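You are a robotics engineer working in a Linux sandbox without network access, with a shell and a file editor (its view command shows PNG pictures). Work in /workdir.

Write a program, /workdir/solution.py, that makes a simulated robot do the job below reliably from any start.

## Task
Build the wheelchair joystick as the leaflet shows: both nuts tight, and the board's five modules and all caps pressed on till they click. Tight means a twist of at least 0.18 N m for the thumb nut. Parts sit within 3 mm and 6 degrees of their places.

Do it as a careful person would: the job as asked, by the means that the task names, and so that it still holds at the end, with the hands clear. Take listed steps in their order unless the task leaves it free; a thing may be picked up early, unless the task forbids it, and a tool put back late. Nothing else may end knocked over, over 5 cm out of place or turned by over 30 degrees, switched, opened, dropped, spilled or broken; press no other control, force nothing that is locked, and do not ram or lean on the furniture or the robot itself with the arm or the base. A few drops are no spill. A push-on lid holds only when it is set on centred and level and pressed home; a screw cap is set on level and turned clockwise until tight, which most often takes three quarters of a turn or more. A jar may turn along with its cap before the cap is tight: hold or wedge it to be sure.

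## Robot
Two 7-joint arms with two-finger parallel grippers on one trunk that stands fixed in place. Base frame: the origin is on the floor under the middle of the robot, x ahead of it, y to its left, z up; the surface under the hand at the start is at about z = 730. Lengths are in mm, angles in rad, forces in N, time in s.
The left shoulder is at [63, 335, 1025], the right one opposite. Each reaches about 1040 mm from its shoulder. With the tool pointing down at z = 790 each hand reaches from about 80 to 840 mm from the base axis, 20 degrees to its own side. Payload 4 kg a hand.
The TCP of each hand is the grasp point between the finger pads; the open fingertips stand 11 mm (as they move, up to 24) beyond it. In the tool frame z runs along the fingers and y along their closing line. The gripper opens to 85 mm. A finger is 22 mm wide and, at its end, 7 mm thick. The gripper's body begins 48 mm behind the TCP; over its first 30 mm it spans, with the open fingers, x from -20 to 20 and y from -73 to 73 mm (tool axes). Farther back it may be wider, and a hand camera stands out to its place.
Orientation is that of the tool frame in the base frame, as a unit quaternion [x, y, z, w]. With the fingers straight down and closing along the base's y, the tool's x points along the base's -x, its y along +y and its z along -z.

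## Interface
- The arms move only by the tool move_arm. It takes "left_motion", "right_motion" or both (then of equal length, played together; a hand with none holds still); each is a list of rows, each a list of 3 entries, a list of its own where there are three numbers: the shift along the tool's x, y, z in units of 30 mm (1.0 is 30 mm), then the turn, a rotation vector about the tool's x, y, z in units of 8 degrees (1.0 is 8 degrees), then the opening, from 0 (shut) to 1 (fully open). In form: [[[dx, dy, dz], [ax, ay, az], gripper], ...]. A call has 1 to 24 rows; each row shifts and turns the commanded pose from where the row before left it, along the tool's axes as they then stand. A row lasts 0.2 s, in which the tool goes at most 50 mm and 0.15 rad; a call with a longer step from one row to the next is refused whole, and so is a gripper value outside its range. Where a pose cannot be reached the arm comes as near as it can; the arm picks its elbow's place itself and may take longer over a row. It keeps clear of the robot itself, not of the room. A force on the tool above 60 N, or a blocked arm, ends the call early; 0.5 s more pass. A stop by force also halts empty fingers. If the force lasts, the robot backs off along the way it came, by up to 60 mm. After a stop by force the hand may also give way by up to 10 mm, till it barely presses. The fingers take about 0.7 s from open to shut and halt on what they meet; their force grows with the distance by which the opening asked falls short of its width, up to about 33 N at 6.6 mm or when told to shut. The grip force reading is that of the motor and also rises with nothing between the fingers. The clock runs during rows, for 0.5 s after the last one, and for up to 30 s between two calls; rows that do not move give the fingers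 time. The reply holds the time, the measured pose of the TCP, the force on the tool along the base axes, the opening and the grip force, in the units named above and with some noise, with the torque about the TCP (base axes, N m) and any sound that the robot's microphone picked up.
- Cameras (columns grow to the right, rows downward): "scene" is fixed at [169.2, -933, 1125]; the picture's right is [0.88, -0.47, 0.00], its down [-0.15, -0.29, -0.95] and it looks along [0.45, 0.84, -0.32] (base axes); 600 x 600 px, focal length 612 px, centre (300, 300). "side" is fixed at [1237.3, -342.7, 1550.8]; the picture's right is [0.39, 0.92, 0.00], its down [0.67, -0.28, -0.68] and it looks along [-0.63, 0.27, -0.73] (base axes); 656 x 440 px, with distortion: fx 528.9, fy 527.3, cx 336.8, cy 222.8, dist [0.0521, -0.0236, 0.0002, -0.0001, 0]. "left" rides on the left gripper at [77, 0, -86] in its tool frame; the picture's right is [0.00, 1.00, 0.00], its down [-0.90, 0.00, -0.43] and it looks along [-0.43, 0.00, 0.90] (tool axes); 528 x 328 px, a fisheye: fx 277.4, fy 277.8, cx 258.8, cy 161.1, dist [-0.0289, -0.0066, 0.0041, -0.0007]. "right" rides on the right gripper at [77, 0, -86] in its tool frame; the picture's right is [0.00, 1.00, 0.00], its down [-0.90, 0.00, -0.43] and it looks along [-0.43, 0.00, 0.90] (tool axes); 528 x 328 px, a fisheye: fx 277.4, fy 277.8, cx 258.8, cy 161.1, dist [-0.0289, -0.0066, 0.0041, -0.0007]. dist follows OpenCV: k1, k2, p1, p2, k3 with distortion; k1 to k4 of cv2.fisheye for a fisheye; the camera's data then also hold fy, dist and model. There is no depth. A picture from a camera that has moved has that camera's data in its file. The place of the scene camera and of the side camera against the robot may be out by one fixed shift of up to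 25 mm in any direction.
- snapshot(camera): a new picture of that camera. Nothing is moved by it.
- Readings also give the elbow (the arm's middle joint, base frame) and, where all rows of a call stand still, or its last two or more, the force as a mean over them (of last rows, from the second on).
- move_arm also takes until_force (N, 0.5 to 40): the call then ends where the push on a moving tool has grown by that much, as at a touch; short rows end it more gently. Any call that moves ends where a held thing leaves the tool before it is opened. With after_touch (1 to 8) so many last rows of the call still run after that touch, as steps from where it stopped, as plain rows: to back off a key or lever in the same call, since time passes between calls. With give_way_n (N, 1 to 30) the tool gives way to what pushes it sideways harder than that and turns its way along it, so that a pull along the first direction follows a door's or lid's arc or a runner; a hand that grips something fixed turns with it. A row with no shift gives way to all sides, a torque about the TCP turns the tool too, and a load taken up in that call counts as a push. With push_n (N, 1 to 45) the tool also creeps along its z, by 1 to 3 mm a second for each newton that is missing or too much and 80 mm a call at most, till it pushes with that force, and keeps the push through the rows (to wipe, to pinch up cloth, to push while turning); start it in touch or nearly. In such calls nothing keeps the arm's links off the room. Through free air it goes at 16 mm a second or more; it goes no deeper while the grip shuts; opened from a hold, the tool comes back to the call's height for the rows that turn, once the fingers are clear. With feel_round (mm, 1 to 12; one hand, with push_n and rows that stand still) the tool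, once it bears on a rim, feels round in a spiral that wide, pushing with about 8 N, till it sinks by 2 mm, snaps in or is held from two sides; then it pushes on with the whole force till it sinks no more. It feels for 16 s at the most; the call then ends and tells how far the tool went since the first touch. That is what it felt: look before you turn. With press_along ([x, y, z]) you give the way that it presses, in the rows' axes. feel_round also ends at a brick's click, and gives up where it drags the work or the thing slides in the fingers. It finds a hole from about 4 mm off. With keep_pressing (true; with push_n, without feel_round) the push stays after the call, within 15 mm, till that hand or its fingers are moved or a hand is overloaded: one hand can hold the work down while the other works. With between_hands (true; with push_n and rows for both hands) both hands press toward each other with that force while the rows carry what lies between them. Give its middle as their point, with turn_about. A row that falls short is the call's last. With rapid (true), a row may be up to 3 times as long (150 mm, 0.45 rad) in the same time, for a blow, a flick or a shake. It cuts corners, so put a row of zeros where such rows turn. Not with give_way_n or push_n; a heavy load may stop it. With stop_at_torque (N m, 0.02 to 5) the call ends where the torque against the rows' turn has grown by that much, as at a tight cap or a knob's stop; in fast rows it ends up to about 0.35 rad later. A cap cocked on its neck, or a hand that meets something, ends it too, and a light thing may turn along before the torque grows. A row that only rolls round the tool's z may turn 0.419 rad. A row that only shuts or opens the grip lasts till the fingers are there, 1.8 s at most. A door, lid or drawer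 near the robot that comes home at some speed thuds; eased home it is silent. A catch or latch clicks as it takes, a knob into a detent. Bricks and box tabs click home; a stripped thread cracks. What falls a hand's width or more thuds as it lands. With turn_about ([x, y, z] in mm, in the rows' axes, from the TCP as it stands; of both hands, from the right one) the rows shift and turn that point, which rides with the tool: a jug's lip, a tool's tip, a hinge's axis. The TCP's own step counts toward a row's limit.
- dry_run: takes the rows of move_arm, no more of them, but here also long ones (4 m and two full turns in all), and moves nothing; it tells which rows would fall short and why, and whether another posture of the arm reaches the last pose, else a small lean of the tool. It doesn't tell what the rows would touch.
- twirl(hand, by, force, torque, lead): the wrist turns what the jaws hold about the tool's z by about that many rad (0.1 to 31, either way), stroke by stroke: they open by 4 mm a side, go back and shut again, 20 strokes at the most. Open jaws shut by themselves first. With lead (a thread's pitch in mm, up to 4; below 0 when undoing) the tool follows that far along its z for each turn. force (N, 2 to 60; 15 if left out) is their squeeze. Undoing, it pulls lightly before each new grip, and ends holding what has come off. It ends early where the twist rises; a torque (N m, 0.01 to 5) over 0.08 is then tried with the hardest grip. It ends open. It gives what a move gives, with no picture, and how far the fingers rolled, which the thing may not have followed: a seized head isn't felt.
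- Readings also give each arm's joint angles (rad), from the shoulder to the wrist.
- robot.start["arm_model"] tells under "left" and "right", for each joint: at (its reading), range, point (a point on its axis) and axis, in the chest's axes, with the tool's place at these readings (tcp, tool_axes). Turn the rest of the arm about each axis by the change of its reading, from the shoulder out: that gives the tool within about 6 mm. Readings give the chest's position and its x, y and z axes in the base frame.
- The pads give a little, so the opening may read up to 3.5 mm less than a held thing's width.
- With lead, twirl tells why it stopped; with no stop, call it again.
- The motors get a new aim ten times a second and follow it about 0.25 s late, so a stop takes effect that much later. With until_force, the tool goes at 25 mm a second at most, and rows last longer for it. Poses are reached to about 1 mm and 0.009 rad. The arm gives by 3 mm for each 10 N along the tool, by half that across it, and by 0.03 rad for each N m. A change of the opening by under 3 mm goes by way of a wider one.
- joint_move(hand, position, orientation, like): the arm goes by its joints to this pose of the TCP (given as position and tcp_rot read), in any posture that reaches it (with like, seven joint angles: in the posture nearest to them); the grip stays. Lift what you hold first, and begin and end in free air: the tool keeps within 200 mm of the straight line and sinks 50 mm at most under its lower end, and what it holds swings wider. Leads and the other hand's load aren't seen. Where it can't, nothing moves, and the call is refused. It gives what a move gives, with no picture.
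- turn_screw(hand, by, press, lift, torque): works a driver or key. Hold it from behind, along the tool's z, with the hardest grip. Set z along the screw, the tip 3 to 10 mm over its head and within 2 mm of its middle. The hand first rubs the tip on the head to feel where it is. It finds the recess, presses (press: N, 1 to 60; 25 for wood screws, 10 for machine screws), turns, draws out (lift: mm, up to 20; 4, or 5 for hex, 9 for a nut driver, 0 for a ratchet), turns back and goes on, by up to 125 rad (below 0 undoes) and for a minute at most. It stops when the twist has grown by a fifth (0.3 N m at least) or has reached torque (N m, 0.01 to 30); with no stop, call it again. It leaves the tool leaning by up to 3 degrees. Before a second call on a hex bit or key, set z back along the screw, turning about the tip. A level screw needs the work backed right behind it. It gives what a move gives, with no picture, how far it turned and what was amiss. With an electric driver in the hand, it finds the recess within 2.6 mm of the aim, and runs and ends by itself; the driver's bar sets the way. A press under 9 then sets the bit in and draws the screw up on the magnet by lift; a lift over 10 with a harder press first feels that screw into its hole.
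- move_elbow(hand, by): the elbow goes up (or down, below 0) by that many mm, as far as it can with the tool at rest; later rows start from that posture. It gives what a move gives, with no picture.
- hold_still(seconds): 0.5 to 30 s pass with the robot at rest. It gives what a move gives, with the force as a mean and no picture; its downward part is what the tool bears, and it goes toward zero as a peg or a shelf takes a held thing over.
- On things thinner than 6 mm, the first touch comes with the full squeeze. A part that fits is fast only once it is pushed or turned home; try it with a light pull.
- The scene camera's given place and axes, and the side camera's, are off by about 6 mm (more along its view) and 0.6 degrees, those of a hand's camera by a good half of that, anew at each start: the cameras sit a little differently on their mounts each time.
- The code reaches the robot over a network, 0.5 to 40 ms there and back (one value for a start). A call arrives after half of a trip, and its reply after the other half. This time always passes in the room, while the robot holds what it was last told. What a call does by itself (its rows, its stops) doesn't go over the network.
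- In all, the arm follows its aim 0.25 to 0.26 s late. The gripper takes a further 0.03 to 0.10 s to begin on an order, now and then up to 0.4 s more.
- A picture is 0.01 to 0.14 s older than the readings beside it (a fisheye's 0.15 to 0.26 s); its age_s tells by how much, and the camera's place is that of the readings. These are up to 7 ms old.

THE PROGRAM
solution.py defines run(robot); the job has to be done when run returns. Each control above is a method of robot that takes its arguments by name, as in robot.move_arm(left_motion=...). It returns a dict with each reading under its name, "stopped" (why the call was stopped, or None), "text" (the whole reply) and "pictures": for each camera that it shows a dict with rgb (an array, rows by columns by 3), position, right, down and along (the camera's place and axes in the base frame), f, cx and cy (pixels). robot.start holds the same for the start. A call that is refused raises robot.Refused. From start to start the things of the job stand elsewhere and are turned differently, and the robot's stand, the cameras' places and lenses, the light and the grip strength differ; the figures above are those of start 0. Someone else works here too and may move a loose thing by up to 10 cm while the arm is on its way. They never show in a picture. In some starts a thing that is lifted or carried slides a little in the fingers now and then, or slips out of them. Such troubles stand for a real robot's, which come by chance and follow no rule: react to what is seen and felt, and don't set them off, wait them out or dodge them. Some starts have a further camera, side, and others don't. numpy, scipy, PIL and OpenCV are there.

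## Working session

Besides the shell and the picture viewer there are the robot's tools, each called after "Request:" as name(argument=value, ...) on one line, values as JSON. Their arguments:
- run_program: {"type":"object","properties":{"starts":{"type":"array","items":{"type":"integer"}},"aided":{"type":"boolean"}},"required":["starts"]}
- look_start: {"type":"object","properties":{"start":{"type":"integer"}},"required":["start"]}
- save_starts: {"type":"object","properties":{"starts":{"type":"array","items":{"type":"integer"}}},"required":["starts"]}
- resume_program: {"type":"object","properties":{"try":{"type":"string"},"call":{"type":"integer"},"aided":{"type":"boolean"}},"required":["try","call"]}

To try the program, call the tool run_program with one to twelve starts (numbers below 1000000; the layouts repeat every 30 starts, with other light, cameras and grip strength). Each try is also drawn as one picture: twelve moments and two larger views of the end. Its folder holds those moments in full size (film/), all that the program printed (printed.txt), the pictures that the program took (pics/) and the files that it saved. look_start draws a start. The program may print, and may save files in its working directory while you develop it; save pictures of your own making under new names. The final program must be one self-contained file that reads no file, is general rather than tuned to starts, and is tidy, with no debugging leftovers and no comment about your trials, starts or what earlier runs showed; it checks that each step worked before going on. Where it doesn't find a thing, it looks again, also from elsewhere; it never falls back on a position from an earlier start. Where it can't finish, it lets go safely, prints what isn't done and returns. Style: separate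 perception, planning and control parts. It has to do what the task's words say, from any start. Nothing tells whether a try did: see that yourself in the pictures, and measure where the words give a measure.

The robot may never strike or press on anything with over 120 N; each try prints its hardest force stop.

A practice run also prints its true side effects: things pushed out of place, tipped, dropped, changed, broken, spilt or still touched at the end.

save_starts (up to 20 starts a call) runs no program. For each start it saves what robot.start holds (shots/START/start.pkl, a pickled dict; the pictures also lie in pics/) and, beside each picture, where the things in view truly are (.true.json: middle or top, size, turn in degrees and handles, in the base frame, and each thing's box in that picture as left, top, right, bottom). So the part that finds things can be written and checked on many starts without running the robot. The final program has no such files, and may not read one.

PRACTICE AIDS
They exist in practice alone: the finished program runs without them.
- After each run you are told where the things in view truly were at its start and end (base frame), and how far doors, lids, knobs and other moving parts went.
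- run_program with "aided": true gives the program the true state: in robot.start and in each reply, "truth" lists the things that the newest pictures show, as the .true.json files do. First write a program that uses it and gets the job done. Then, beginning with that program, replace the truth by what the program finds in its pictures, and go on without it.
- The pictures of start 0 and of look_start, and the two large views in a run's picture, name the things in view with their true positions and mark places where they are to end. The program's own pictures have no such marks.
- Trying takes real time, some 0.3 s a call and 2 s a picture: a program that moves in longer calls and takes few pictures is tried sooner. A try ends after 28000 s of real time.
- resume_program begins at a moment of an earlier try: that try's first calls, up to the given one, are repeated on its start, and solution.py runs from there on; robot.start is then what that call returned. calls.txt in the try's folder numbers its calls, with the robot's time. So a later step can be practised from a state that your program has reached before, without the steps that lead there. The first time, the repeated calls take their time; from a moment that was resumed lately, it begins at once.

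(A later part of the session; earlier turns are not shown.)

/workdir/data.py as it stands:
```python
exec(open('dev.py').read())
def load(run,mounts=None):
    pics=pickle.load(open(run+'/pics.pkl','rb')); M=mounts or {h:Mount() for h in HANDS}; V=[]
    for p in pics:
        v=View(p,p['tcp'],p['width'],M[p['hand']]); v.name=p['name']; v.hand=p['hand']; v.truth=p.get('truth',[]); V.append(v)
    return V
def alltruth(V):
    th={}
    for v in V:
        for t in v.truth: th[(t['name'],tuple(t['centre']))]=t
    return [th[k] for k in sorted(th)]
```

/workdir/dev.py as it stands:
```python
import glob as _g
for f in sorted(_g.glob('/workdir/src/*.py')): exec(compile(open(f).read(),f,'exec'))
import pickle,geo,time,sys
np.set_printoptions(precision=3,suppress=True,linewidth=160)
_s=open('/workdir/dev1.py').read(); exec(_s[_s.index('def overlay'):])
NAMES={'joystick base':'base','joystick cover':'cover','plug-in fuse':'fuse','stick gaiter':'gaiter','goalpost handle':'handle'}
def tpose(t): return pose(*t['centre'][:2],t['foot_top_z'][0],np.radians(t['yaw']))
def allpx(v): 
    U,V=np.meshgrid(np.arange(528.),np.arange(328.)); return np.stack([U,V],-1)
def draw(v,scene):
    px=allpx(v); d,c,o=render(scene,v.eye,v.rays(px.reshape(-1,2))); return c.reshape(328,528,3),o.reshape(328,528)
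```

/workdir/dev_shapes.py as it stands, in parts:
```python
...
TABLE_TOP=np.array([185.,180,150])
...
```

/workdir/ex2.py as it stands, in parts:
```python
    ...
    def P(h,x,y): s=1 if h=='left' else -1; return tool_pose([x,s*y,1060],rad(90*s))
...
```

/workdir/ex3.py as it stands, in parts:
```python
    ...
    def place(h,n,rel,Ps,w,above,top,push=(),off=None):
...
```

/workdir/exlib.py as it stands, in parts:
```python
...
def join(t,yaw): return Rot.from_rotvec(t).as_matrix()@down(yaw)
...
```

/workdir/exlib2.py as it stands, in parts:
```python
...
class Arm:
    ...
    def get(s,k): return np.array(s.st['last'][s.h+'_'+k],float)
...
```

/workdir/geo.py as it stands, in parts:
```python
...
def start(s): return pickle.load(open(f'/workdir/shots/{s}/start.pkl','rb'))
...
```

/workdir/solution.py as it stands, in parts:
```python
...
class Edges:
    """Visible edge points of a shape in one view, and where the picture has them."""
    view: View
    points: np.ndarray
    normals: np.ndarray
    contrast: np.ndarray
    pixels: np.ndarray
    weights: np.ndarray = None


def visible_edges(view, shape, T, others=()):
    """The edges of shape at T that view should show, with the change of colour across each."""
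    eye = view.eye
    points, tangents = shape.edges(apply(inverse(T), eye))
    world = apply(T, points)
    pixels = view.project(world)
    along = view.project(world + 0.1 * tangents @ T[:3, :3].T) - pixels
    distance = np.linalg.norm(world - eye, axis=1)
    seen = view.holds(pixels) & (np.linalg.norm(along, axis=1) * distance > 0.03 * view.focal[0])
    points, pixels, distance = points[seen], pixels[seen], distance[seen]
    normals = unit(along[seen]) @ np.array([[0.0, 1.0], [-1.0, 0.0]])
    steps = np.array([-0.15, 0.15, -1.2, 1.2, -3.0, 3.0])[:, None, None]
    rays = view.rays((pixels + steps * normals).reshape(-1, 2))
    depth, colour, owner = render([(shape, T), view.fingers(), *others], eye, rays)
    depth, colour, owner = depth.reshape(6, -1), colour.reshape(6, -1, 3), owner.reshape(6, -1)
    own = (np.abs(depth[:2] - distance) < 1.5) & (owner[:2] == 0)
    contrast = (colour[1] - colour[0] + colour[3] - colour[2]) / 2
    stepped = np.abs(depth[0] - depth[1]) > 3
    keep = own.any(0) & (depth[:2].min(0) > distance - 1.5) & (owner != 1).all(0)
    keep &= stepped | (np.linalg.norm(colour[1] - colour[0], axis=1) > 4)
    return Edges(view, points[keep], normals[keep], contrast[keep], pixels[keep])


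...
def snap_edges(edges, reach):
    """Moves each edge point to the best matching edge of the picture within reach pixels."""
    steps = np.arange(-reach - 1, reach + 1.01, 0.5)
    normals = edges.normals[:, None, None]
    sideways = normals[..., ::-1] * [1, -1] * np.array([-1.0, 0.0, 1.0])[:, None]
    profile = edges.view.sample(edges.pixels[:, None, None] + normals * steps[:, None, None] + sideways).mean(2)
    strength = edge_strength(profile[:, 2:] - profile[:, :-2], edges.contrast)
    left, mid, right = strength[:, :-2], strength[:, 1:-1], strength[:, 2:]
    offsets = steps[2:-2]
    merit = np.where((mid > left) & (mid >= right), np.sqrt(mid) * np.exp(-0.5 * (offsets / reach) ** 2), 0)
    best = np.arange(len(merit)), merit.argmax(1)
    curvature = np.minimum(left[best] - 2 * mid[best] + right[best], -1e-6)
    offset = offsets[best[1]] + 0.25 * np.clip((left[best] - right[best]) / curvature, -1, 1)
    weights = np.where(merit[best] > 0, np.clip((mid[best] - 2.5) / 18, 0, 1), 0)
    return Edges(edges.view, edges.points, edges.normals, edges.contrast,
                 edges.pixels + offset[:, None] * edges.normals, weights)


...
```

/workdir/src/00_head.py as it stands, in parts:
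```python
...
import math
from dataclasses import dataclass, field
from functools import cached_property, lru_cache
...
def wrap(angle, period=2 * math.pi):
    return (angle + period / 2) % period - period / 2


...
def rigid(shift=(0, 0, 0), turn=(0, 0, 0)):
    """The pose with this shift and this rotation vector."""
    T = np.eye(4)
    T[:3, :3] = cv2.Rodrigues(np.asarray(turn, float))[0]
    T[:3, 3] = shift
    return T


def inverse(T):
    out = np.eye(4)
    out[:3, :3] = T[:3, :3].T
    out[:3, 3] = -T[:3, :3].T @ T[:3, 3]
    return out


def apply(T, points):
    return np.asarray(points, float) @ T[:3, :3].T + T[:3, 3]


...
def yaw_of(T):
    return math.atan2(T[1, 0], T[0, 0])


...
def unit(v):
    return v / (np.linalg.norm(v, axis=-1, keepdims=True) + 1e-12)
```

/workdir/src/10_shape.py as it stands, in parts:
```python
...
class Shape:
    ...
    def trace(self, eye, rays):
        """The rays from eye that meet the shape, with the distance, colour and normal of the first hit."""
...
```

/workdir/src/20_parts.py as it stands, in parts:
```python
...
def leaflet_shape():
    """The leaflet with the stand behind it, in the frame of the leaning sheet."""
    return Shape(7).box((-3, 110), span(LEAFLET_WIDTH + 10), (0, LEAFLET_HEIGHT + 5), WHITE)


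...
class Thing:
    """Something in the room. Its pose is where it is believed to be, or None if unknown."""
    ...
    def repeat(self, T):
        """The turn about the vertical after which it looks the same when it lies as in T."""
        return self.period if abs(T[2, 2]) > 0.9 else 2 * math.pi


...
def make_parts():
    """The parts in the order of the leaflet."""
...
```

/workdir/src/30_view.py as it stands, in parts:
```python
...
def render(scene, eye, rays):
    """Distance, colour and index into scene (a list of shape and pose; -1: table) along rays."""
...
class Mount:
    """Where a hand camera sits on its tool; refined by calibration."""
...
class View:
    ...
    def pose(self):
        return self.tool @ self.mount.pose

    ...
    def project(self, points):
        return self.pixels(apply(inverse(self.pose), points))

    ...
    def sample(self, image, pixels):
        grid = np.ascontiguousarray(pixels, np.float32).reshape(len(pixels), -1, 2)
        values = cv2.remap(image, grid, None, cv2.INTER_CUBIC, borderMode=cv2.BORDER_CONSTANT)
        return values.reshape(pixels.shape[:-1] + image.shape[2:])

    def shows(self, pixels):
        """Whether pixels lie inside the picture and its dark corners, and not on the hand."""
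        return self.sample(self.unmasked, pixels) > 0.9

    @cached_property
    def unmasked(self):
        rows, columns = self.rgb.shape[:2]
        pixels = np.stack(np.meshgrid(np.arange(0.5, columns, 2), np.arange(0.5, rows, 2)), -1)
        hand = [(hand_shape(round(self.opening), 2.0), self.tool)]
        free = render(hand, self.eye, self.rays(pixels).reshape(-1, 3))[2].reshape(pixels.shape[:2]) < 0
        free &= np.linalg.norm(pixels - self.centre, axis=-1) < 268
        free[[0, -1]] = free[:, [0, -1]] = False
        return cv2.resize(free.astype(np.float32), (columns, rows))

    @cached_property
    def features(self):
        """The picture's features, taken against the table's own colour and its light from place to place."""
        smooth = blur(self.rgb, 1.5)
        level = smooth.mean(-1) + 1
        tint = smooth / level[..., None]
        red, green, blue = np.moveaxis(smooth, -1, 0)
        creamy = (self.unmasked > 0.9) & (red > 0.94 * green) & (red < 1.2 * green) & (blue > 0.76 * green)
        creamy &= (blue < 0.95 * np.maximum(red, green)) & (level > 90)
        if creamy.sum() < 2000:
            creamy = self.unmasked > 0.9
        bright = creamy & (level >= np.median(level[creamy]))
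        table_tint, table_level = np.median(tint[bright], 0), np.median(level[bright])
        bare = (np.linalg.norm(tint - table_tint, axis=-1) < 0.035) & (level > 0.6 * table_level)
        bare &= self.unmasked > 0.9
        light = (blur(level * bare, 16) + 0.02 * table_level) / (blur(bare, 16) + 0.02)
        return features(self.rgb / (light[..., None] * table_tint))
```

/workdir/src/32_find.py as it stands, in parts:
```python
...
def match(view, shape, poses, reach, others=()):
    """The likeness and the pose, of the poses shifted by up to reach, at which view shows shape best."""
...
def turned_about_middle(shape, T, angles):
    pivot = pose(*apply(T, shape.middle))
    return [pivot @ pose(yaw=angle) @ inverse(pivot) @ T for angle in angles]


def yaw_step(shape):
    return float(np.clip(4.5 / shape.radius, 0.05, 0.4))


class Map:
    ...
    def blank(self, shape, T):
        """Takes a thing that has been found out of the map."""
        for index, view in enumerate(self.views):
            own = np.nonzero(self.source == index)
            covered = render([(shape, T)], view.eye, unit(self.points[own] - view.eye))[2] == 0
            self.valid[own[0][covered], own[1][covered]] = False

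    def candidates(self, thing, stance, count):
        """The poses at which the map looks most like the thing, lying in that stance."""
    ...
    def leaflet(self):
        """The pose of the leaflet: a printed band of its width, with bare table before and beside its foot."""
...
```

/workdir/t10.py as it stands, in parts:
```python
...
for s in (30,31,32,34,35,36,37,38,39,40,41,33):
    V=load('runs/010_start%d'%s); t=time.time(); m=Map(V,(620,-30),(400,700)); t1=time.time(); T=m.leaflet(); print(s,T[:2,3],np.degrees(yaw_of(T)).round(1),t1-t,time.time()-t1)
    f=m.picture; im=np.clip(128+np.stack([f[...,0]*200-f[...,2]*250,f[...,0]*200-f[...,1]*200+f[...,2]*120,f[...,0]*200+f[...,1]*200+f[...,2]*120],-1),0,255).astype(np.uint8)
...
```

View /workdir/tmp/a.png

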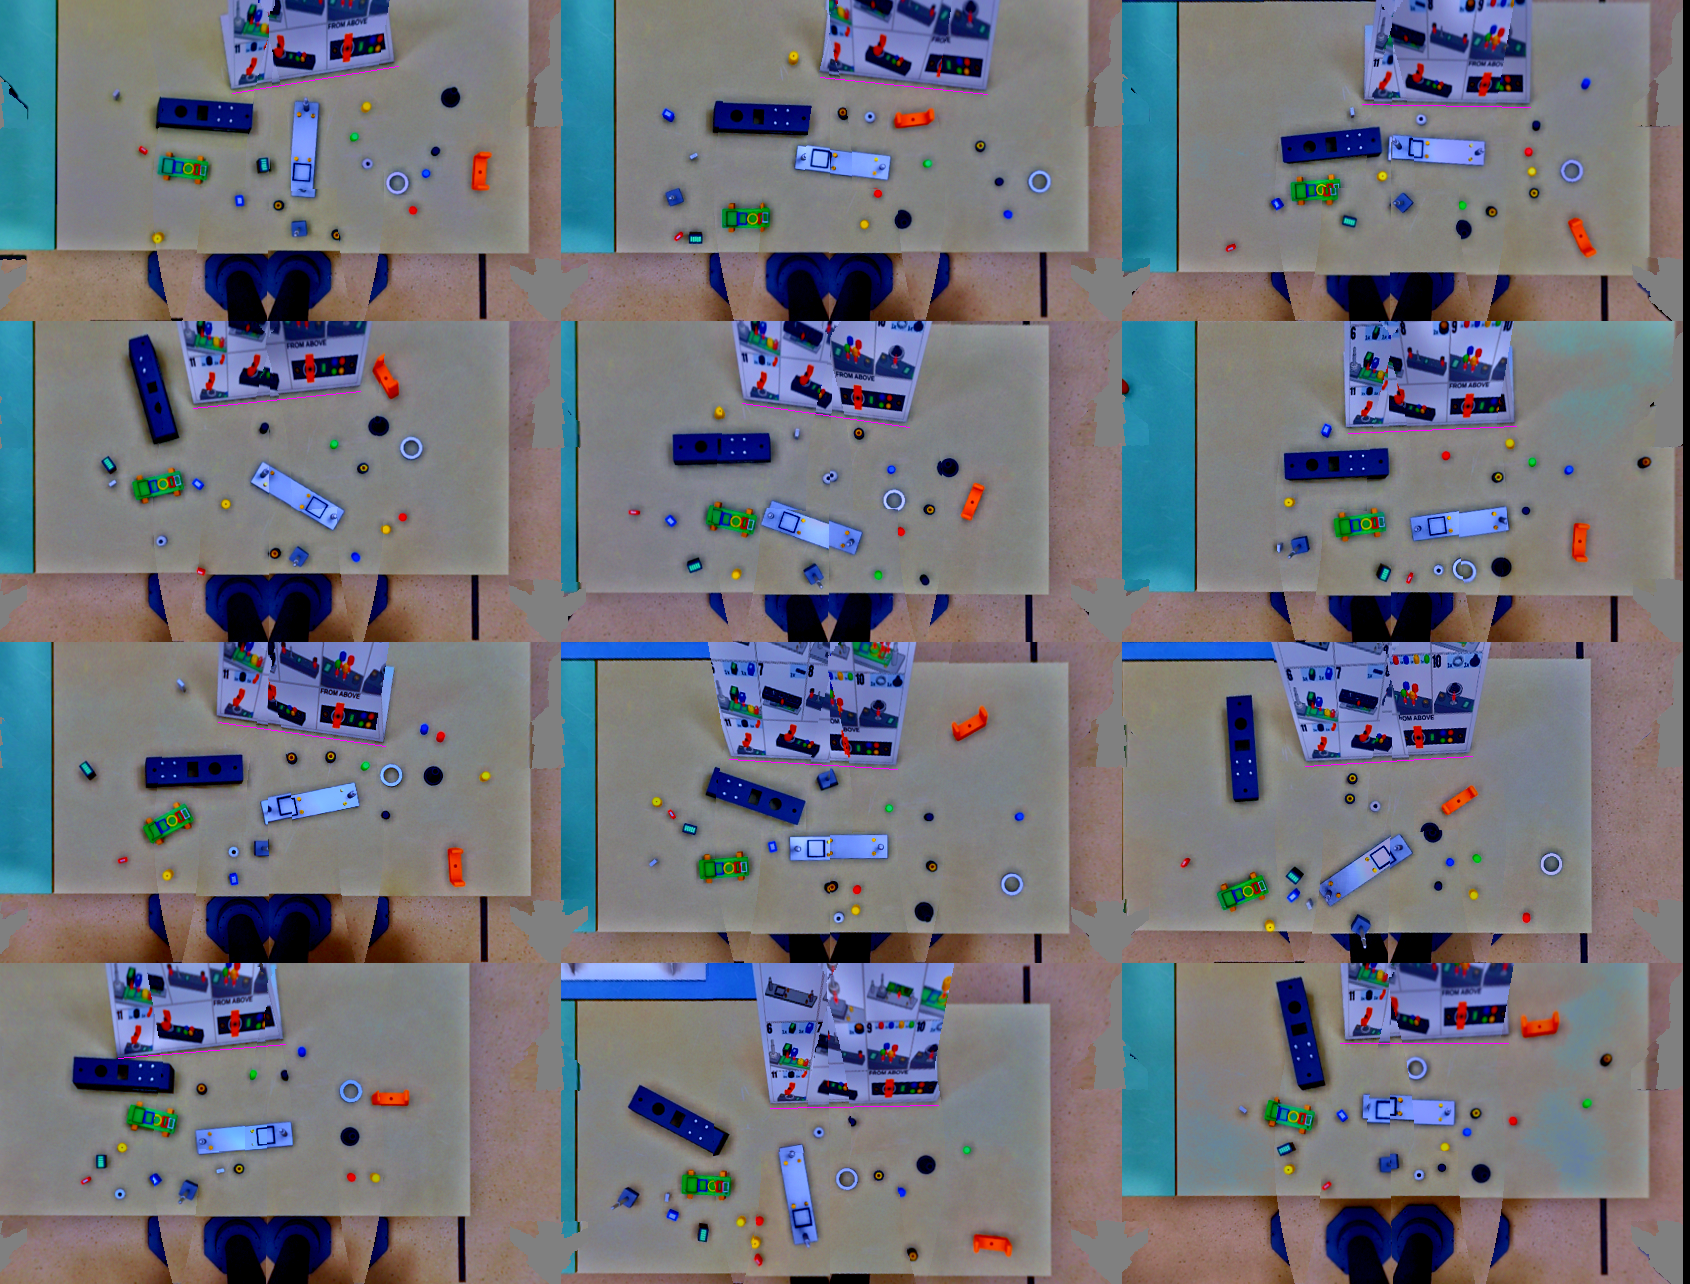

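```bash
cd /workdir && cat > t11.py <<'E'
exec(open('data.py').read())
def steep_views(views,point,count):
    seen=[v for v in views if v.shows(v.project(point[None]))[0]]
    return sorted(seen,key=lambda v:np.linalg.norm((v.eye-point)[:2]))[:count]
def examine(views,thing,T,others):
    flips=(0,math.pi) if thing.repeat(T)>4 else (0,)
    steps=np.array([-1,0,1])*yaw_step(thing.shape) if thing.repeat(T) else [0]
    out=[]
    for v in steep_views(views,apply(T,thing.shape.middle),2):
        out.append(match(v,thing.shape,turned_about_middle(thing.shape,T,[f+s for f in flips for s in steps]),8+0.3*thing.shape.radius,others))
    return (np.mean([s for s,_ in out]),max(out,key=lambda o:o[0])[1]) if out else (0,T)
res={}
for s in map(int,sys.argv[1:]):
    V=load('runs/010_start%d'%s); TR=alltruth(V); t=time.time(); m=Map(V,(620,-30),(400,700)); L=Thing('leaflet',leaflet_shape()); L.pose=m.leaflet(); m.blank(L.shape,L.pose)
    known=[(L.shape,L.pose)]; parts=make_parts(); line=[]
    for p in sorted(parts,key=lambda p:-p.shape.radius):
        if p.name.startswith('second'): continue
        c=sorted([examine(V,p,T,known) for T in m.candidates(p,pose(z=p.floor),4)],key=lambda o:-o[0])
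        tr=[x for x in TR if NAMES.get(x['name'],x['name']) in p.name and (x['name']!='goalpost handle' or p.name=='handle')]
        def lab(T):
            x=min(TR,key=lambda x:np.hypot(*(np.array(x['centre'][:2])-T[:2,3]))); d=np.hypot(*(np.array(x['centre'][:2])-T[:2,3]))
            if d>15: return '?'
            if x in tr: return 'OK%.0f'%d+('/%d'%np.degrees(wrap(yaw_of(T)-np.radians(x['yaw']),p.period)) if p.period else '')
            return x['name'][:7]
        line.append('%s: '%p.name[:9]+' '.join('%.2f %s'%(sc,lab(T)) for sc,T in c[:3]))
        res.setdefault(s,{})[p.name]=c
        if p.shape.radius>40:
            known.append((p.shape,c[0][1])); m.blank(p.shape,c[0][1])
    print(s,'%.0fs'%(time.time()-t),' | '.join(line))
pickle.dump(res,open('tmp/sv%s.pkl'%sys.argv[1],'wb'))
E
export OMP_NUM_THREADS=1 OPENBLAS_NUM_THREADS=1; (python3 t11.py 30 31 32 > tmp/o1.txt 2>&1 &  python3 t11.py 36 39 41 > tmp/o2.txt 2>&1; wait); cat tmp/o1.txt tmp/o2.txt
```

```text
30 38s base: 0.89 OK4/0 0.89 OK3/0 0.69 ? | cover: 0.93 OK6/0 0.72 ? 0.71 ? | circuit b: 0.89 OK6/0 0.64 ? 0.61 ? | stick uni: 0.94 OK6/0 0.75 ? 0.72 relay | handle: 0.98 OK2/1 0.42 ? 0.35 ? | gaiter: 0.99 OK4 0.76 ? 0.73 ? | gaiter ri: 0.78 OK2 0.60 ? 0.59 ? | display: 0.91 OK7/-1 0.41 ? 0.41 ? | relay: 0.96 OK3/5 0.81 ? 0.64 display | first thu: 0.93 OK6 0.92 OK5 0.72 ? | fuse: 0.88 OK5/17 0.78 ? 0.61 ? | radio mod: 0.77 OK5/0 0.65 ? 0.64 ? | centring : 0.89 OK2 0.52 ? 0.50 ? | handle ca: 0.97 OK3 0.82 ? 0.77 ? | buzzer: 0.97 OK11 0.97 ? 0.55 ? | blue cap: 0.96 ? 0.79 relay 0.77 relay | red cap: 0.99 ? 0.71 plug-in 0.63 ? | green cap: 0.97 ? 0.53 ? 0.52 ? | yellow ca: 0.98 ? 0.95 buzzer 0.64 ?
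31 40s base: 0.83 OK2/0 0.81 OK1/-1 0.57 ? | cover: 0.91 OK2/1 0.71 ? 0.71 ? | circuit b: 0.93 OK1/-1 0.73 OK11/1 0.59 ? | stick uni: 0.94 OK1/0 0.74 ? 0.65 ? | handle: 0.98 OK6/0 0.54 ? 0.44 ? | gaiter: 0.99 OK5 0.80 ? 0.75 ? | gaiter ri: 0.81 OK6 0.58 ? 0.57 ? | display: 0.91 OK0/0 0.45 ? 0.42 ? | relay: 0.97 OK1/4 0.81 ? 0.59 ? | first thu: 0.91 OK1 0.89 OK5 0.63 ? | fuse: 0.94 OK3/2 0.69 ? 0.28 ? | radio mod: 0.88 OK2/0 0.29 ? 0.28 ? | centring : 0.87 OK7 0.52 radio m 0.51 radio m | handle ca: 0.96 OK5 0.82 ? 0.76 ? | buzzer: 0.98 OK1 0.98 ? 0.57 ? | blue cap: 0.98 ? 0.86 relay 0.86 relay | red cap: 0.98 ? 0.71 plug-in 0.66 ? | green cap: 0.94 ? 0.53 ? 0.53 ? | yellow ca: 0.97 ? 0.93 buzzer 0.92 buzzer
32 37s base: 0.87 OK5/0 0.87 OK6/0 0.64 OK14/-1 | cover: 0.93 OK4/0 0.92 OK6/-2 0.70 ? | circuit b: 0.94 OK4/0 0.70 OK9/0 0.64 ? | stick uni: 0.96 OK4/-2 0.70 ? 0.64 relay | handle: 0.96 OK7/-1 0.96 OK8/1 0.55 ? | gaiter: 0.99 OK7 0.86 ? 0.86 ? | gaiter ri: 0.86 OK8 0.63 ? 0.57 ? | display: 0.92 OK4/2 0.79 ? 0.50 ? | relay: 0.90 OK6/41 0.84 ? 0.75 ? | first thu: 0.92 OK9 0.89 OK8 0.60 ? | fuse: 0.96 OK7/-3 0.83 ? 0.67 ? | radio mod: 0.85 OK4/3 0.70 ? 0.69 ? | centring : 0.86 OK6 0.59 ? 0.57 ? | handle ca: 0.97 OK8 0.80 ? 0.79 ? | buzzer: 0.95 OK5 0.92 ? 0.51 ? | blue cap: 0.98 ? 0.82 relay 0.75 ? | red cap: 0.96 ? 0.75 plug-in 0.68 ? | green cap: 0.98 ? 0.57 ? 0.35 ? | yellow ca: 0.93 ? 0.91 buzzer 0.68 ?
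36 38s base: 0.90 OK8/0 0.85 OK5/0 0.68 ? | cover: 0.96 OK2/0 0.79 ? 0.70 ? | circuit b: 0.95 OK1/-1 0.82 OK5/1 0.63 ? | stick uni: 0.93 OK3/-7 0.64 ? 0.60 ? | handle: 0.99 OK10/0 0.53 ? 0.52 ? | gaiter: 0.98 OK8 0.86 ? 0.55 ? | gaiter ri: 0.79 OK9 0.60 ? 0.54 ? | display: 0.92 OK4/-3 0.79 ? 0.50 ? | relay: 0.97 OK2/0 0.83 ? 0.65 ? | first thu: 0.93 OK15 0.90 OK11 0.72 ? | fuse: 0.94 OK4/8 0.81 ? 0.35 ? | radio mod: 0.45 ? 0.43 ? 0.43 ? | centring : 0.83 OK3 0.42 radio m 0.36 ? | handle ca: 0.97 OK5 0.82 ? 0.80 ? | buzzer: 0.98 OK5 0.96 ? 0.63 ? | blue cap: 0.97 ? 0.84 relay 0.82 relay | red cap: 0.98 ? 0.74 ? 0.72 plug-in | green cap: 0.98 ? 0.43 ? 0.40 ? | yellow ca: 0.97 ? 0.94 buzzer 0.61 ?
39 37s base: 0.81 OK4/0 0.56 ? 0.52 ? | cover: 0.97 OK5/0 0.88 ? 0.78 ? | circuit b: 0.92 OK6/0 0.74 OK3/-1 0.59 ? | stick uni: 0.68 OK10/30 0.59 ? 0.55 ? | handle: 0.87 OK6/-2 0.49 ? 0.47 ? | gaiter: 0.99 OK4 0.83 ? 0.65 ? | gaiter ri: 0.74 OK4 0.61 ? 0.60 ? | display: 0.93 OK9/1 0.67 stick g 0.65 ? | relay: 0.75 ? 0.74 ? 0.74 ? | first thu: 0.94 OK6 0.94 OK6 0.57 ? | fuse: 0.85 ? 0.77 OK11/-72 0.64 ? | radio mod: 0.88 OK7/-8 0.46 ? 0.45 ? | centring : 0.91 OK6 0.50 ? 0.48 radio m | handle ca: 0.98 OK4 0.85 ? 0.80 ? | buzzer: 0.97 ? 0.96 OK8 0.61 ? | blue cap: 0.99 ? 0.87 relay 0.71 ? | red cap: 0.98 ? 0.83 plug-in 0.65 ? | green cap: 0.98 ? 0.59 display 0.58 display | yellow ca: 0.98 ? 0.92 buzzer 0.69 ?
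41 37s base: 0.90 OK3/-1 0.71 OK11/0 0.60 ? | cover: 0.97 OK3/1 0.85 ? 0.59 ? | circuit b: 0.94 OK1/0 0.76 OK11/0 0.58 ? | stick uni: 0.90 OK2/0 0.65 ? 0.33 ? | handle: 0.91 OK3/1 0.62 ? 0.56 buzzer | gaiter: 0.98 OK4 0.79 ? 0.74 ? | gaiter ri: 0.79 OK2 0.51 ? 0.50 ? | display: 0.92 OK2/-2 0.78 stick g 0.50 ? | relay: 0.97 OK2/-5 0.78 ? 0.38 ? | first thu: 0.91 OK2 0.88 OK4 0.72 ? | fuse: 0.90 OK3/38 0.82 ? 0.23 ? | radio mod: 0.84 OK2/-4 0.30 ? 0.23 ? | centring : 0.91 OK4 0.60 ? 0.59 ? | handle ca: 0.96 OK2 0.84 ? 0.83 ? | buzzer: 0.98 OK2 0.94 ? 0.70 ? | blue cap: 0.98 ? 0.74 ? 0.38 ? | red cap: 0.98 ? 0.86 plug-in 0.71 ? | green cap: 0.95 ? 0.59 display 0.54 ? | yellow ca: 0.97 ? 0.93 buzzer 0.77 ?
```

```bash
cd /workdir && python3 - <<'E'
s=open('/workdir/src/30_view.py').read()
s=s.replace('''    @cached_property
    def features(self):
        """The picture's features, taken against the table's own colour and its light from place to place."""
''','''    @cached_property
    def features(self):
        return features(self.rgb / self.backdrop())

    def backdrop(self):
        """What the picture would look like with nothing but bare table in it."""
''').replace("        return features(self.rgb / (light[..., None] * table_tint))","        return light[..., None] * table_tint")
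open('/workdir/src/30_view.py','w').write(s)
E
cat > src/34_measure.py <<'E'
# ======================================================================================
# Perception: fine measuring by edges, and calibration of the hand cameras
# ======================================================================================

@dataclass
class Edges:
    """Visible edge points of a shape in one view, and where the picture has them."""
    view: View
    points: np.ndarray
    normals: np.ndarray
    contrast: np.ndarray
    pixels: np.ndarray
    weights: np.ndarray = None

    def errors(self, camera_from_shape):
        return ((self.view.pixels(apply(camera_from_shape, self.points)) - self.pixels) * self.normals).sum(1)


def visible_edges(view, shape, T, others=()):
    """The edges of shape at T that view should show, with the change of colour across each."""
    eye = view.eye
    points, tangents = shape.edges(apply(inverse(T), eye))
    world = apply(T, points)
    pixels = view.project(world)
    along = view.project(world + 0.1 * tangents @ T[:3, :3].T) - pixels
    distance = np.linalg.norm(world - eye, axis=1)
    seen = view.shows(pixels) & (np.linalg.norm(along, axis=1) * distance > 0.03 * view.focal[0])
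    points, pixels, distance = points[seen], pixels[seen], distance[seen]
    normals = unit(along[seen]) @ np.array([[0.0, 1.0], [-1.0, 0.0]])
    rays = view.rays((pixels + np.array([-0.15, 0.15, -1.2, 1.2])[:, None, None] * normals).reshape(-1, 2))
    depth, colour, owner = render([(shape, T), *others], eye, rays)
    depth, colour, owner = depth.reshape(4, -1), colour.reshape(4, len(points), 3), owner.reshape(4, -1)
    own = (np.abs(depth[:2] - distance) < 1.5) & (owner[:2] == 0)
    keep = own.any(0) & (depth[:2].min(0) > distance - 1.5)
    keep &= (np.abs(depth[0] - depth[1]) > 3) | (np.linalg.norm(colour[1] - colour[0], axis=1) > 4)
    contrast = (colour[1] - colour[0] + colour[3] - colour[2]) / 2
    return Edges(view, points[keep], normals[keep], contrast[keep], pixels[keep])


def snap_edges(edges, reach):
    """Moves each edge point to the best matching edge of the picture within reach pixels."""
    steps = np.arange(-reach - 1, reach + 1.01, 0.5)
    normals = edges.normals[:, None, None]
    sideways = normals[..., ::-1] * [1, -1] * np.array([-1.0, 0.0, 1.0])[:, None]
    taps = edges.pixels[:, None, None] + normals * steps[:, None, None] + sideways
    profile = edges.view.sample(edges.view.rgb, taps).mean(2)
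    gradient = profile[:, 2:] - profile[:, :-2]
    trust = np.clip((np.linalg.norm(edges.contrast, axis=1, keepdims=True) - 25) / 50, 0, 0.85)
    signed = (gradient * unit(edges.contrast)[:, None]).sum(-1)
    unsigned = np.linalg.norm(gradient, axis=-1) * np.where(signed < 0, 1 - trust, 1)
    strength = trust * np.maximum(signed, 0) + (1 - trust) * unsigned
    left, mid, right, offsets = strength[:, :-2], strength[:, 1:-1], strength[:, 2:], steps[2:-2]
    merit = np.where((mid > left) & (mid >= right), np.sqrt(mid) * np.exp(-0.5 * (offsets / reach) ** 2), 0)
    best = np.arange(len(merit)), merit.argmax(1)
    curvature = np.minimum(left[best] - 2 * mid[best] + right[best], -1e-6)
    offset = offsets[best[1]] + 0.25 * np.clip((left[best] - right[best]) / curvature, -1, 1)
    weights = np.where(merit[best] > 0, np.clip((mid[best] - 2.5) / 18, 0, 1), 0)
    return replace(edges, pixels=edges.pixels + offset[:, None] * edges.normals, weights=weights)


def robust_solve(errors, weights, spread, scale, start):
    """Parameters near start that make errors(parameters) small; spread is how far each may be from zero."""
    x, here = start.copy(), errors(start)
    steps = np.minimum(spread, 1.0) * 1e-3
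    slope = np.column_stack([(errors(x + d) - here) / h for d, h in zip(np.diag(steps), steps)])
    for _ in range(4):
        trust = weights / (1 + (here / scale) ** 2) ** 2
        normal = slope.T @ (slope * trust[:, None]) + np.diag(1 / spread ** 2)
        x -= np.linalg.solve(normal, slope.T @ (trust * here) + x / spread ** 2)
        here = errors(x)
    return x, here


ON_TABLE = (5, 5, 0, 0, 0, 0.2)


def fit(view, shape, T, others=(), spread=ON_TABLE, pivot=None, reaches=(3, 2, 1.5)):
    """Fits shape to the edges of view by shifts and turns in the frame pivot, within spread.

    Returns the pose and the share of the shape's strong edges that the picture has there.
    """
    pivot = pose(*T[:3, 3]) if pivot is None else pivot
    spread, local, x, share = np.maximum(spread, 1e-5), inverse(pivot) @ T, np.zeros(6), 0.0
    camera = inverse(view.pose) @ pivot
    for reach in reaches:
        edges = visible_edges(view, shape, T, others)
        if len(edges.points) < 12:
            return T, 0.0
        edges = snap_edges(edges, reach)
        x, errors = robust_solve(lambda x: edges.errors(camera @ rigid(x[:3], x[3:]) @ local), edges.weights,
                                 spread, reach / 2.5, x)
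        T = pivot @ rigid(x[:3], x[3:]) @ local
        expected = np.minimum(np.linalg.norm(edges.contrast, axis=1), 80) + 1
        share = np.average((np.abs(errors) < 1) & (edges.weights > 0.2), weights=expected)
    return T, share


def calibrate(views, things):
    """Adjusts the camera's mount, and the poses of things, till the views of that camera agree."""
    mount, nominal = views[0].mount, Mount().pose
    sightings = []
    for view, thing in itertools.product(views, things):
        if np.linalg.norm(view.eye - thing.pose[:3, 3]) < 420:
            others = [(other.shape, other.pose) for other in things if other is not thing]
            score, T = match(view, thing.shape, [thing.pose], 15, others)
            if score > 0.75:
                sightings.append((view, thing, T, others))
    seen = [thing for thing in things if sum(thing is sighting[1] for sighting in sightings) > 1]
    sightings = [sighting for sighting in sightings if sighting[1] in seen]
    spread = np.array([6, 6, 6, 0.02, 0.02, 0.02] + [10, 10, 0.2] * len(seen))
    x, first = np.zeros(len(spread)), [thing.pose for thing in seen]

    def unpack(x):
        return nominal @ rigid(x[:3], x[3:6]), {
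            thing: T @ pose(dx, dy, 0, yaw) for thing, T, (dx, dy, yaw) in zip(seen, first, x[6:].reshape(-1, 3))}

    def errors(x):
        mounted, poses = unpack(x)
        return np.concatenate([edges.errors(inverse(edges.view.tool @ mounted) @ poses[thing])
                               for thing, edges in found])

    for reach, scale in ((3, 8), (4, 2), (3, 1.2), (2, 0.8), (1.5, 0.6)):
        found = [(thing, visible_edges(view, thing.shape, T if scale > 5 else thing.pose, others))
                 for view, thing, T, others in sightings]
        found = [(thing, snap_edges(edges, reach)) for thing, edges in found if len(edges.points) > 12]
        weights = np.concatenate([edges.weights for _, edges in found])
        x, residuals = robust_solve(errors, weights, spread, scale, x)
        mount.pose, poses = unpack(x)
        for thing in seen:
            thing.pose = poses[thing]
    return np.median(np.abs(residuals[weights > 0.3]))
E
sed -i 's/from dataclasses import dataclass, field/from dataclasses import dataclass, replace/' src/00_head.py
cat > t12.py <<'E'
exec(open('data.py').read())
from collections import defaultdict
acc=defaultdict(list); P={p.name:p for p in make_parts()}; P['thumb nut']=P['first thumb nut']
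def add(v,p,T,tag):
    px=v.project(apply(T,p.shape.corners)); lo=np.maximum(px.min(0),0).astype(int); hi=np.minimum(px.max(0)+1,[527,327]).astype(int)
    if (hi-lo).min()<4: return
    g=np.stack(np.meshgrid(np.arange(lo[0],hi[0]*1.),np.arange(lo[1],hi[1]*1.)),-1); sh=g.shape[:2]
    hit,d,paint,n=p.shape.trace(apply(inverse(T),v.eye),v.rays(g).reshape(-1,3)@T[:3,:3])
    col=np.zeros((sh[0]*sh[1],3)); col[hit]=paint; nz=np.zeros(len(col)); nz[hit]=n[:,2]; col=col.reshape(*sh,3); nz=nz.reshape(sh)
    S=(v.rgb/v.bd)[lo[1]:hi[1],lo[0]:hi[0]]*TABLE_TOP; ok=v.shows(g)
    for c in set(map(tuple,paint)):
        for side,m in(('top',nz>0.9),('side',(nz<0.4)&(nz>-0.1))):
            m=ndimage.binary_erosion(m&(col==c).all(-1)&ok,iterations=1 if tag=='far' else 2)
            if m.sum()>4: acc[p.name,tuple(int(a) for a in c),side].append(np.median(S[m],0))
for s in range(30,42):
    V=load('runs/010_start%d'%s)
    for v in V:
        v.bd=v.backdrop()
        for t in alltruth(V):
            p=P[NAMES.get(t['name'],t['name'])]; T=tpose(t)
            if np.linalg.norm(v.eye-T[:3,3])<470 and v.shows(v.project(T[None,:3,3]))[0]:
                sc,T=match(v,p.shape,[T],12)
                if sc>0.7: add(v,p,fit(v,p.shape,T)[0],'far')
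for r in ['009_start11']+['011_start%d'%k for k in(71,101,131)]:
    for v in load('runs/'+r):
        if not v.name.startswith('before'): continue
        v.bd=v.backdrop()
        for t in v.truth:
            T=tpose(t)
            if t['foot_top_z'][0]>745 or t['tilt']>2 or np.linalg.norm(v.eye-T[:3,3])>260 or t['name']=='joystick base': continue
            c=[P[n+' cap'] for n in CAP_PLACES] if t['name']=='key cap' else [P[NAMES.get(t['name'],t['name'])]]
            sc,T,p=max([(*match(v,p.shape,[T],10),p) for p in c],key=lambda o:o[0])
            if sc>0.7: add(v,p,fit(v,p.shape,T)[0],'near')
for k in sorted(acc):
    a=np.array(acc[k])
    if len(a)>2: print(k,len(a),np.median(a,0).round(),a.mean(1).std().round())
E
time python3 t12.py
```

```text
('base', (58, 58, 60), 'side') 4 [40. 41. 44.] 22.0
('base', (58, 58, 60), 'top') 8 [61. 66. 71.] 16.0
('base', (205, 207, 208), 'side') 26 [110. 109. 105.] 6.0
('base', (205, 207, 208), 'top') 28 [228. 232. 237.] 13.0
('base', (220, 180, 85), 'top') 28 [227. 194. 108.] 24.0
('buzzer', (240, 205, 72), 'side') 9 [155. 125.  38.] 7.0
('buzzer', (240, 205, 72), 'top') 13 [240. 220.  92.] 10.0
('centring cone', (90, 88, 80), 'top') 25 [90. 89. 86.] 13.0
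('centring cone', (232, 232, 226), 'side') 4 [161. 155. 144.] 16.0
('centring cone', (232, 232, 226), 'top') 23 [236. 243. 241.] 16.0
('circuit board', (66, 122, 82), 'top') 19 [ 83. 129.  96.] 15.0
('circuit board', (200, 62, 58), 'top') 3 [180.  61.  54.] 14.0
('circuit board', (232, 232, 226), 'top') 3 [207. 209. 208.] 34.0
('cover', (28, 27, 25), 'top') 20 [12. 13. 13.] 13.0
('cover', (62, 60, 54), 'top') 21 [45. 45. 40.] 13.0
('cover', (82, 84, 90), 'side') 17 [62. 60. 55.] 27.0
('cover', (82, 84, 90), 'top') 21 [ 95.  97. 100.] 14.0
('cover', (232, 232, 226), 'side') 3 [151. 145. 137.] 23.0
('display', (58, 58, 60), 'side') 20 [62. 60. 52.] 11.0
('display', (58, 58, 60), 'top') 22 [75. 88. 88.] 7.0
('display', (140, 190, 155), 'top') 22 [169. 214. 186.] 5.0
('first thumb nut', (28, 27, 25), 'top') 40 [61. 46.  4.] 14.0
('first thumb nut', (58, 58, 60), 'side') 29 [49. 47. 41.] 17.0
('first thumb nut', (58, 58, 60), 'top') 40 [81. 79. 71.] 9.0
('first thumb nut', (220, 180, 85), 'top') 4 [282. 251. 132.] 50.0
('fuse', (200, 62, 58), 'side') 18 [121.  54.  45.] 9.0
('fuse', (200, 62, 58), 'top') 13 [193.  89.  85.] 7.0
('fuse', (225, 228, 232), 'top') 21 [232. 219. 217.] 38.0
('gaiter', (12, 12, 12), 'top') 15 [ 9. 10. 11.] 7.0
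('gaiter', (58, 58, 60), 'side') 15 [40. 40. 40.] 3.0
('gaiter', (58, 58, 60), 'top') 15 [62. 63. 63.] 3.0
('gaiter ring', (205, 207, 208), 'side') 12 [139. 136. 125.] 14.0
('gaiter ring', (205, 207, 208), 'top') 14 [245. 250. 251.] 9.0
('handle', (80, 35, 18), 'top') 12 [98. 39.  9.] 33.0
('handle', (222, 122, 66), 'side') 14 [164.  82.  36.] 18.0
('handle', (222, 122, 66), 'top') 14 [238. 139.  71.] 4.0
('handle cap', (58, 58, 60), 'side') 12 [38. 37. 31.] 6.0
('handle cap', (58, 58, 60), 'top') 20 [78. 79. 81.] 11.0
('radio module', (225, 228, 232), 'top') 12 [230. 229. 229.] 28.0
('radio module', (232, 232, 226), 'side') 16 [147. 144. 133.] 21.0
('radio module', (232, 232, 226), 'top') 4 [258. 258. 257.] 23.0
('relay', (70, 105, 192), 'side') 15 [ 54.  68. 106.] 7.0
('relay', (70, 105, 192), 'top') 25 [ 88. 118. 180.] 8.0
('relay', (225, 228, 232), 'top') 23 [221. 223. 228.] 29.0
('stick unit', (140, 142, 148), 'side') 21 [93. 93. 90.] 10.0
('stick unit', (140, 142, 148), 'top') 24 [144. 147. 151.] 6.0
('stick unit', (205, 207, 208), 'side') 24 [138. 136. 126.] 8.0
('stick unit', (205, 207, 208), 'top') 3 [198. 192. 185.] 6.0
real	0m53.479s
user	1m15.724s
sys	0m0.651s
```

```bash
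cd /workdir && cat runs/011*/printed.txt runs/009*/printed.txt | grep -o '| .*' | sed 's/[0-9.-]\+/N/g' | cut -c1-260 | sort | uniq -c | sort -rn | head -24; grep -A1 -m3 dict_keys runs/011_start71/printed.txt | cut -c1-900; grep -E 'tight|stroke (1[89]|2)' runs/011_start71/printed.txt runs/011_start131/printed.txt | cut -c1-150 | head -60
```

```text
    601 |  []
     83 | None []
     17 | stopped in row N (right hand): the force on the tool changed []
     13 | stopped in row N (left hand): the force on the tool changed  []
      8 | stopped in row N (left hand): the force on the tool changed []
      8 |  ['heard: snap']
      7 | stopped in row N (right hand): the force on the tool change []
      6 | None ['fingers rolled: N', 'strokes: N']
      5 | stopped in row N (left hand): the force on the tool changed by as much as was asked; the commanded pose now lies on the row's line, as far along as the tool got ["stopped in row N (left hand): the force on the tool changed by as much as was asked; the comman
      4 | stopped in row N (right hand): the force on the tool changed by as much as was asked; the commanded pose now lies on the row's line, as far along as the tool got ["stopped in row N (right hand): the force on the tool changed by as much as was asked; the comm
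      4 | stopped in row N (left hand): the force on the tool changed by as much as was asked; the commanded pose now lies on the row's line, as far along as the tool got ['heard: snap', "stopped in row N (left hand): the force on the tool changed by as much as was as
      4 | stopped in row N (left hand): it sank and bears again, or is ['the left tool went since the first touch: [N, N, N]']
      4 | stopped in row N (left hand): it sank and bears again, or is ['the left tool went since the first touch: [N, N, N]', 'heard: snap']
      4 |  ['the right tool went since the first touch: [N, N, N]']
      3 | stopped in row N (right hand): it sank and bears again, or i ['the right tool went since the first touch: [N, N, N]']
      3 | stopped in row N (left hand): the force on the tool changed ['heard: snap']
      3 |  ['heard: pop']
      2 | stopped in row N (right hand): the torque grew by the amount []
      2 | stopped in row N (right hand): it sank and bears again, or i ['the right tool went since the first touch: [N, N, N]', 'heard: snap']
      2 |  ['heard: thud']
      1 | None ['heard: snap']
      1 | None ['heard: pop']
dict_keys(['stopped', 'text', 't', 'left_position', 'left_tcp_rot', 'left_wrist_force', 'left_mean force', 'left_wrist_torque', 'left_gripper_width', 'left_grip_force', 'left_joint angles', 'left_elbow', 'right_position', 'right_tcp_rot', 'right_wrist_force', 'right_mean force', 'right_wrist_torque', 'right_gripper_width', 'right_grip_force', 'right_joint angles', 'right_elbow', "right joints allow a turn about the tool's z of", 'chest position', 'chest axes', 'truth', 'pictures']) t: 310.1
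left_position: [419.7, 378.9, 979.7]
--
dict_keys(['stopped', 'text', 't', 'left_position', 'left_tcp_rot', 'left_wrist_force', 'left_mean force', 'left_wrist_torque', 'left_gripper_width', 'left_grip_force', 'left_joint angles', 'left_elbow', 'right_position', 'right_tcp_rot', 'right_wrist_force', 'right_mean force', 'right_wrist_torque', 'right_gripper_width', 'right_grip_force', 'right_joint angles', 'right_elbow', "right joints allow a turn about the tool's z of", 'chest position', 'chest axes', 'truth', 'pictures']) t: 580.2
left_position: [420.0, 379.0, 979.5]
runs/011_start71/printed.txt:   tight 0.032 z 88.7 F [ 0.3  1.4 17. ] M [0.   0.05 0.14] w 25.5 |  []
runs/011_start71/printed.txt:   tight 0.069 z 88.5 F [ 1.2 -0.5 17.3] M [-0.07  0.04  0.18] w 25.5 |  []
runs/011_start71/printed.txt:   tight 0.108 z 88.5 F [ 0.3 -1.9 19.4] M [-0.05  0.07  0.18] w 25.5 |  []
runs/011_start71/printed.txt:   tight 0.155 z 88.5 F [ 0.7 -0.7 17.7] M [0.   0.01 0.21] w 25.5 |  []
runs/011_start71/printed.txt:   tight 0.191 z 88.5 F [ 0.5 -2.1 17.4] M [-0.06  0.06  0.21] w 25.5 |  []
runs/011_start71/printed.txt:   tight 0.230 z 88.5 F [-0.1 -1.5 18.3] M [-0.1   0.04  0.2 ] w 25.5 |  []
runs/011_start71/printed.txt:   tight 0.276 z 88.6 F [ 0.1 -1.6 17.8] M [-0.1   0.03  0.14] w 25.5 |  []
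runs/011_start71/printed.txt:   tight 0.314 z 88.6 F [ 1.5 -1.5 18.2] M [-0.15 -0.03  0.17] w 25.5 |  []
runs/011_start71/printed.txt:   tight 0.356 z 88.7 F [-0.7 -2.5 18.3] M [-0.09  0.01  0.18] w 25.5 |  []
runs/011_start71/printed.txt:   tight 0.394 z 88.7 F [ 1.7 -1.8 18.9] M [-0.06 -0.04  0.26] w 25.5 |  []
runs/011_start71/printed.txt:   tight 0.431 z 88.7 F [ 0.3 -0.3 19.1] M [-0.06  0.06  0.2 ] w 25.5 |  []
runs/011_start71/printed.txt:   tight 0.471 z 88.6 F [ 3.5  0.5 18.6] M [-0.07 -0.02  0.2 ] w 25.5 |  []
runs/011_start71/printed.txt:   tight 0.513 z 88.6 F [ 2.5  1.  18.6] M [-0.05  0.    0.2 ] w 25.5 |  []
runs/011_start71/printed.txt:   tight 0.555 z 88.6 F [ 3.9  1.9 17.3] M [ 0.02 -0.04  0.15] w 25.5 |  []
runs/011_start71/printed.txt:   tight 0.596 z 88.5 F [ 2.7  0.5 17.1] M [0.   0.04 0.09] w 25.5 |  []
runs/011_start71/printed.txt:   tight 0.631 z 88.5 F [ 1.5  1.1 17.5] M [-0.05  0.01  0.2 ] w 25.5 |  []
runs/011_start71/printed.txt:   tight 0.674 z 88.5 F [ 1.8  0.5 16.5] M [-0.01 -0.06  0.17] w 25.5 |  []
runs/011_start71/printed.txt:   tight 0.711 z 88.5 F [ 1.2 -0.5 16.9] M [-0.11 -0.03  0.16] w 25.5 |  []
runs/011_start71/printed.txt:   tight 0.751 z 88.5 F [ 1.5 -0.6 17.4] M [-0.08 -0.04  0.21] w 25.5 |  []
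runs/011_start71/printed.txt:   tight 0.794 z 88.5 F [ 1.7  1.2 17. ] M [-0.07 -0.01  0.19] w 25.5 |  []
runs/011_start71/printed.txt:   tight 0.832 z 88.5 F [ 0.5  0.3 18. ] M [-0.14 -0.01  0.18] w 25.5 |  []
runs/011_start71/printed.txt:   tight 0.870 z 88.5 F [-0.5 -0.4 16.7] M [-0.02  0.04  0.21] w 25.5 |  []
runs/011_start71/printed.txt:   tight 0.908 z 88.5 F [ 1.8  1.1 18.9] M [-0.08  0.04  0.25] w 25.5 |  []
runs/011_start71/printed.txt:   tight 0.948 z 88.5 F [ 1.4  0.7 16.2] M [-0.05 -0.02  0.16] w 25.5 |  []
runs/011_start71/printed.txt:   tight 0.991 z 88.5 F [ 1.  -0.3 18.3] M [-0.12  0.01  0.21] w 25.5 |  []
runs/011_start71/printed.txt:   tight 1.031 z 88.5 F [ 0.8  0.2 18.3] M [-0.06  0.    0.26] w 25.5 |  []
runs/011_start71/printed.txt:   tight -5.211 z 88.5 F [ 2.   0.  17.4] M [-0.15  0.07  0.22] w 25.5 |  []
runs/011_start71/printed.txt:   tight -5.173 z 88.5 F [ 1.6  0.2 18.2] M [ 0.01 -0.05  0.17] w 25.5 |  []
runs/011_start71/printed.txt:   tight -5.135 z 88.5 F [ 0.  -1.8 18.7] M [-0.06 -0.12  0.2 ] w 25.5 |  []
runs/011_start71/printed.txt:   tight -5.093 z 88.5 F [ 0.3 -1.6 18.5] M [-0.09 -0.05  0.19] w 25.5 |  []
runs/011_start71/printed.txt:   tight -5.054 z 88.5 F [ 0.2 -1.3 19.3] M [-0.08 -0.01  0.2 ] w 25.5 |  []
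runs/011_start71/printed.txt:   tight -5.014 z 88.5 F [ 3.4  0.1 17.1] M [-0.07 -0.05  0.19] w 25.5 |  []
runs/011_start71/printed.txt:   tight -4.966 z 88.5 F [ 2.3 -0.5 16.1] M [-0.03 -0.08  0.17] w 25.5 |  []
runs/011_start71/printed.txt:   tight -4.930 z 88.8 F [-0.1 -0.8 17.8] M [-0.07 -0.02  0.18] w 25.5 |  []
runs/011_start71/printed.txt:   tight -4.893 z 88.8 F [ 1.8  1.1 16.9] M [-0.07  0.    0.21] w 25.5 |  []
runs/011_start71/printed.txt:   tight -4.855 z 88.8 F [ 2.5  2.3 17. ] M [-0.06  0.01  0.15] w 25.5 |  []
runs/011_start71/printed.txt:   tight -4.812 z 88.8 F [ 0.1 -1.2 17.1] M [-0.06 -0.09  0.19] w 25.5 |  []
runs/011_start71/printed.txt:   tight -4.775 z 88.8 F [ 1.4  0.9 16.9] M [-0.1   0.02  0.16] w 25.5 |  []
runs/011_start71/printed.txt:   tight -4.734 z 88.8 F [ 2.7 -0.3 16.7] M [-0.04 -0.02  0.22] w 25.5 |  []
runs/011_start71/printed.txt:   tight -4.689 z 88.8 F [ 1.6 -0.8 16.8] M [-0.04 -0.05  0.22] w 25.5 |  []
runs/011_start71/printed.txt:   tight -4.653 z 88.7 F [ 0.  -1.1 18.6] M [-0.05 -0.01  0.2 ] w 25.5 |  []
runs/011_start71/printed.txt:   tight -4.612 z 88.7 F [-1.9 -1.7 17.7] M [-0.04 -0.04  0.17] w 25.5 |  []
runs/011_start71/printed.txt:   tight -4.576 z 88.7 F [ 0.8 -1.1 18.8] M [-0.11  0.    0.19] w 25.5 |  []
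runs/011_start71/printed.txt:   tight -4.534 z 88.6 F [ 1.5 -1.3 18.5] M [-0.05 -0.01  0.2 ] w 25.5 |  []
runs/011_start71/printed.txt:   tight -4.493 z 88.6 F [ 1.1 -0.5 17.2] M [-0.02 -0.05  0.21] w 25.5 |  []
runs/011_start71/printed.txt:   stroke 2 z 74.4 F [-5.5 -3.8  0.4] M [-0.06  0.12  0.  ] w 25.4 |  []
runs/011_start71/printed.txt:   stroke 18 z 74.7 F [ 0.2  0.1 -0.3] M [0.05 0.01 0.01] w 23.3 |  []
runs/011_start71/printed.txt:   stroke 19 z 74.1 F [-0.6 -0.6 -0.1] M [ 0.   -0.02  0.  ] w 23.0 |  []
runs/011_start71/printed.txt:   stroke 20 z 73.9 F [-0.4  0.4  0.8] M [ 0.   -0.04 -0.02] w 23.2 |  []
runs/011_start71/printed.txt:   stroke 21 z 74.4 F [-2.1  0.7 -1. ] M [-0.07 -0.04 -0.01] w 23.3 |  []
runs/011_start71/printed.txt:   stroke 22 z 73.9 F [-0.1  0.5  2.3] M [-0.01 -0.06 -0.02] w 22.9 |  []
runs/011_start71/printed.txt:   stroke 23 z 74.0 F [-0.2  0.3  1.2] M [-0.01  0.    0.  ] w 23.5 |  []
runs/011_start71/printed.txt:   stroke 24 z 74.6 F [ 0.  -0.2 -0.6] M [0.02 0.01 0.01] w 23.1 |  []
runs/011_start71/printed.txt:   stroke 25 z 74.0 F [-0.2  0.   0.6] M [-0.02  0.03 -0.04] w 23.1 |  []
runs/011_start71/printed.txt:   stroke 26 z 74.1 F [-0.4 -0.1  0. ] M [-0.03  0.05 -0.01] w 22.8 |  []
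runs/011_start71/printed.txt:   stroke 27 z 74.7 F [-1.  -0.1 -0.6] M [-0.02 -0.04  0.02] w 23.3 |  []
runs/011_start71/printed.txt:   stroke 28 z 74.3 F [ 0.8 -0.1  0.1] M [ 0.    0.02 -0.02] w 23.0 |  []
runs/011_start71/printed.txt:   stroke 29 z 75.0 F [-0.1  0.5  0.1] M [ 0.04  0.01 -0.02] w 23.2 |  []
runs/011_start71/printed.txt:   tight 0.034 z 74.8 F [ 3.7 -0.8  0.2] M [ 0.01 -0.02  0.  ] w 7.0 |  []
runs/011_start71/printed.txt:   tight 0.075 z 74.8 F [ 1.7 -1.6 -0.6] M [-0.02  0.02  0.04] w 7.0 |  []
```

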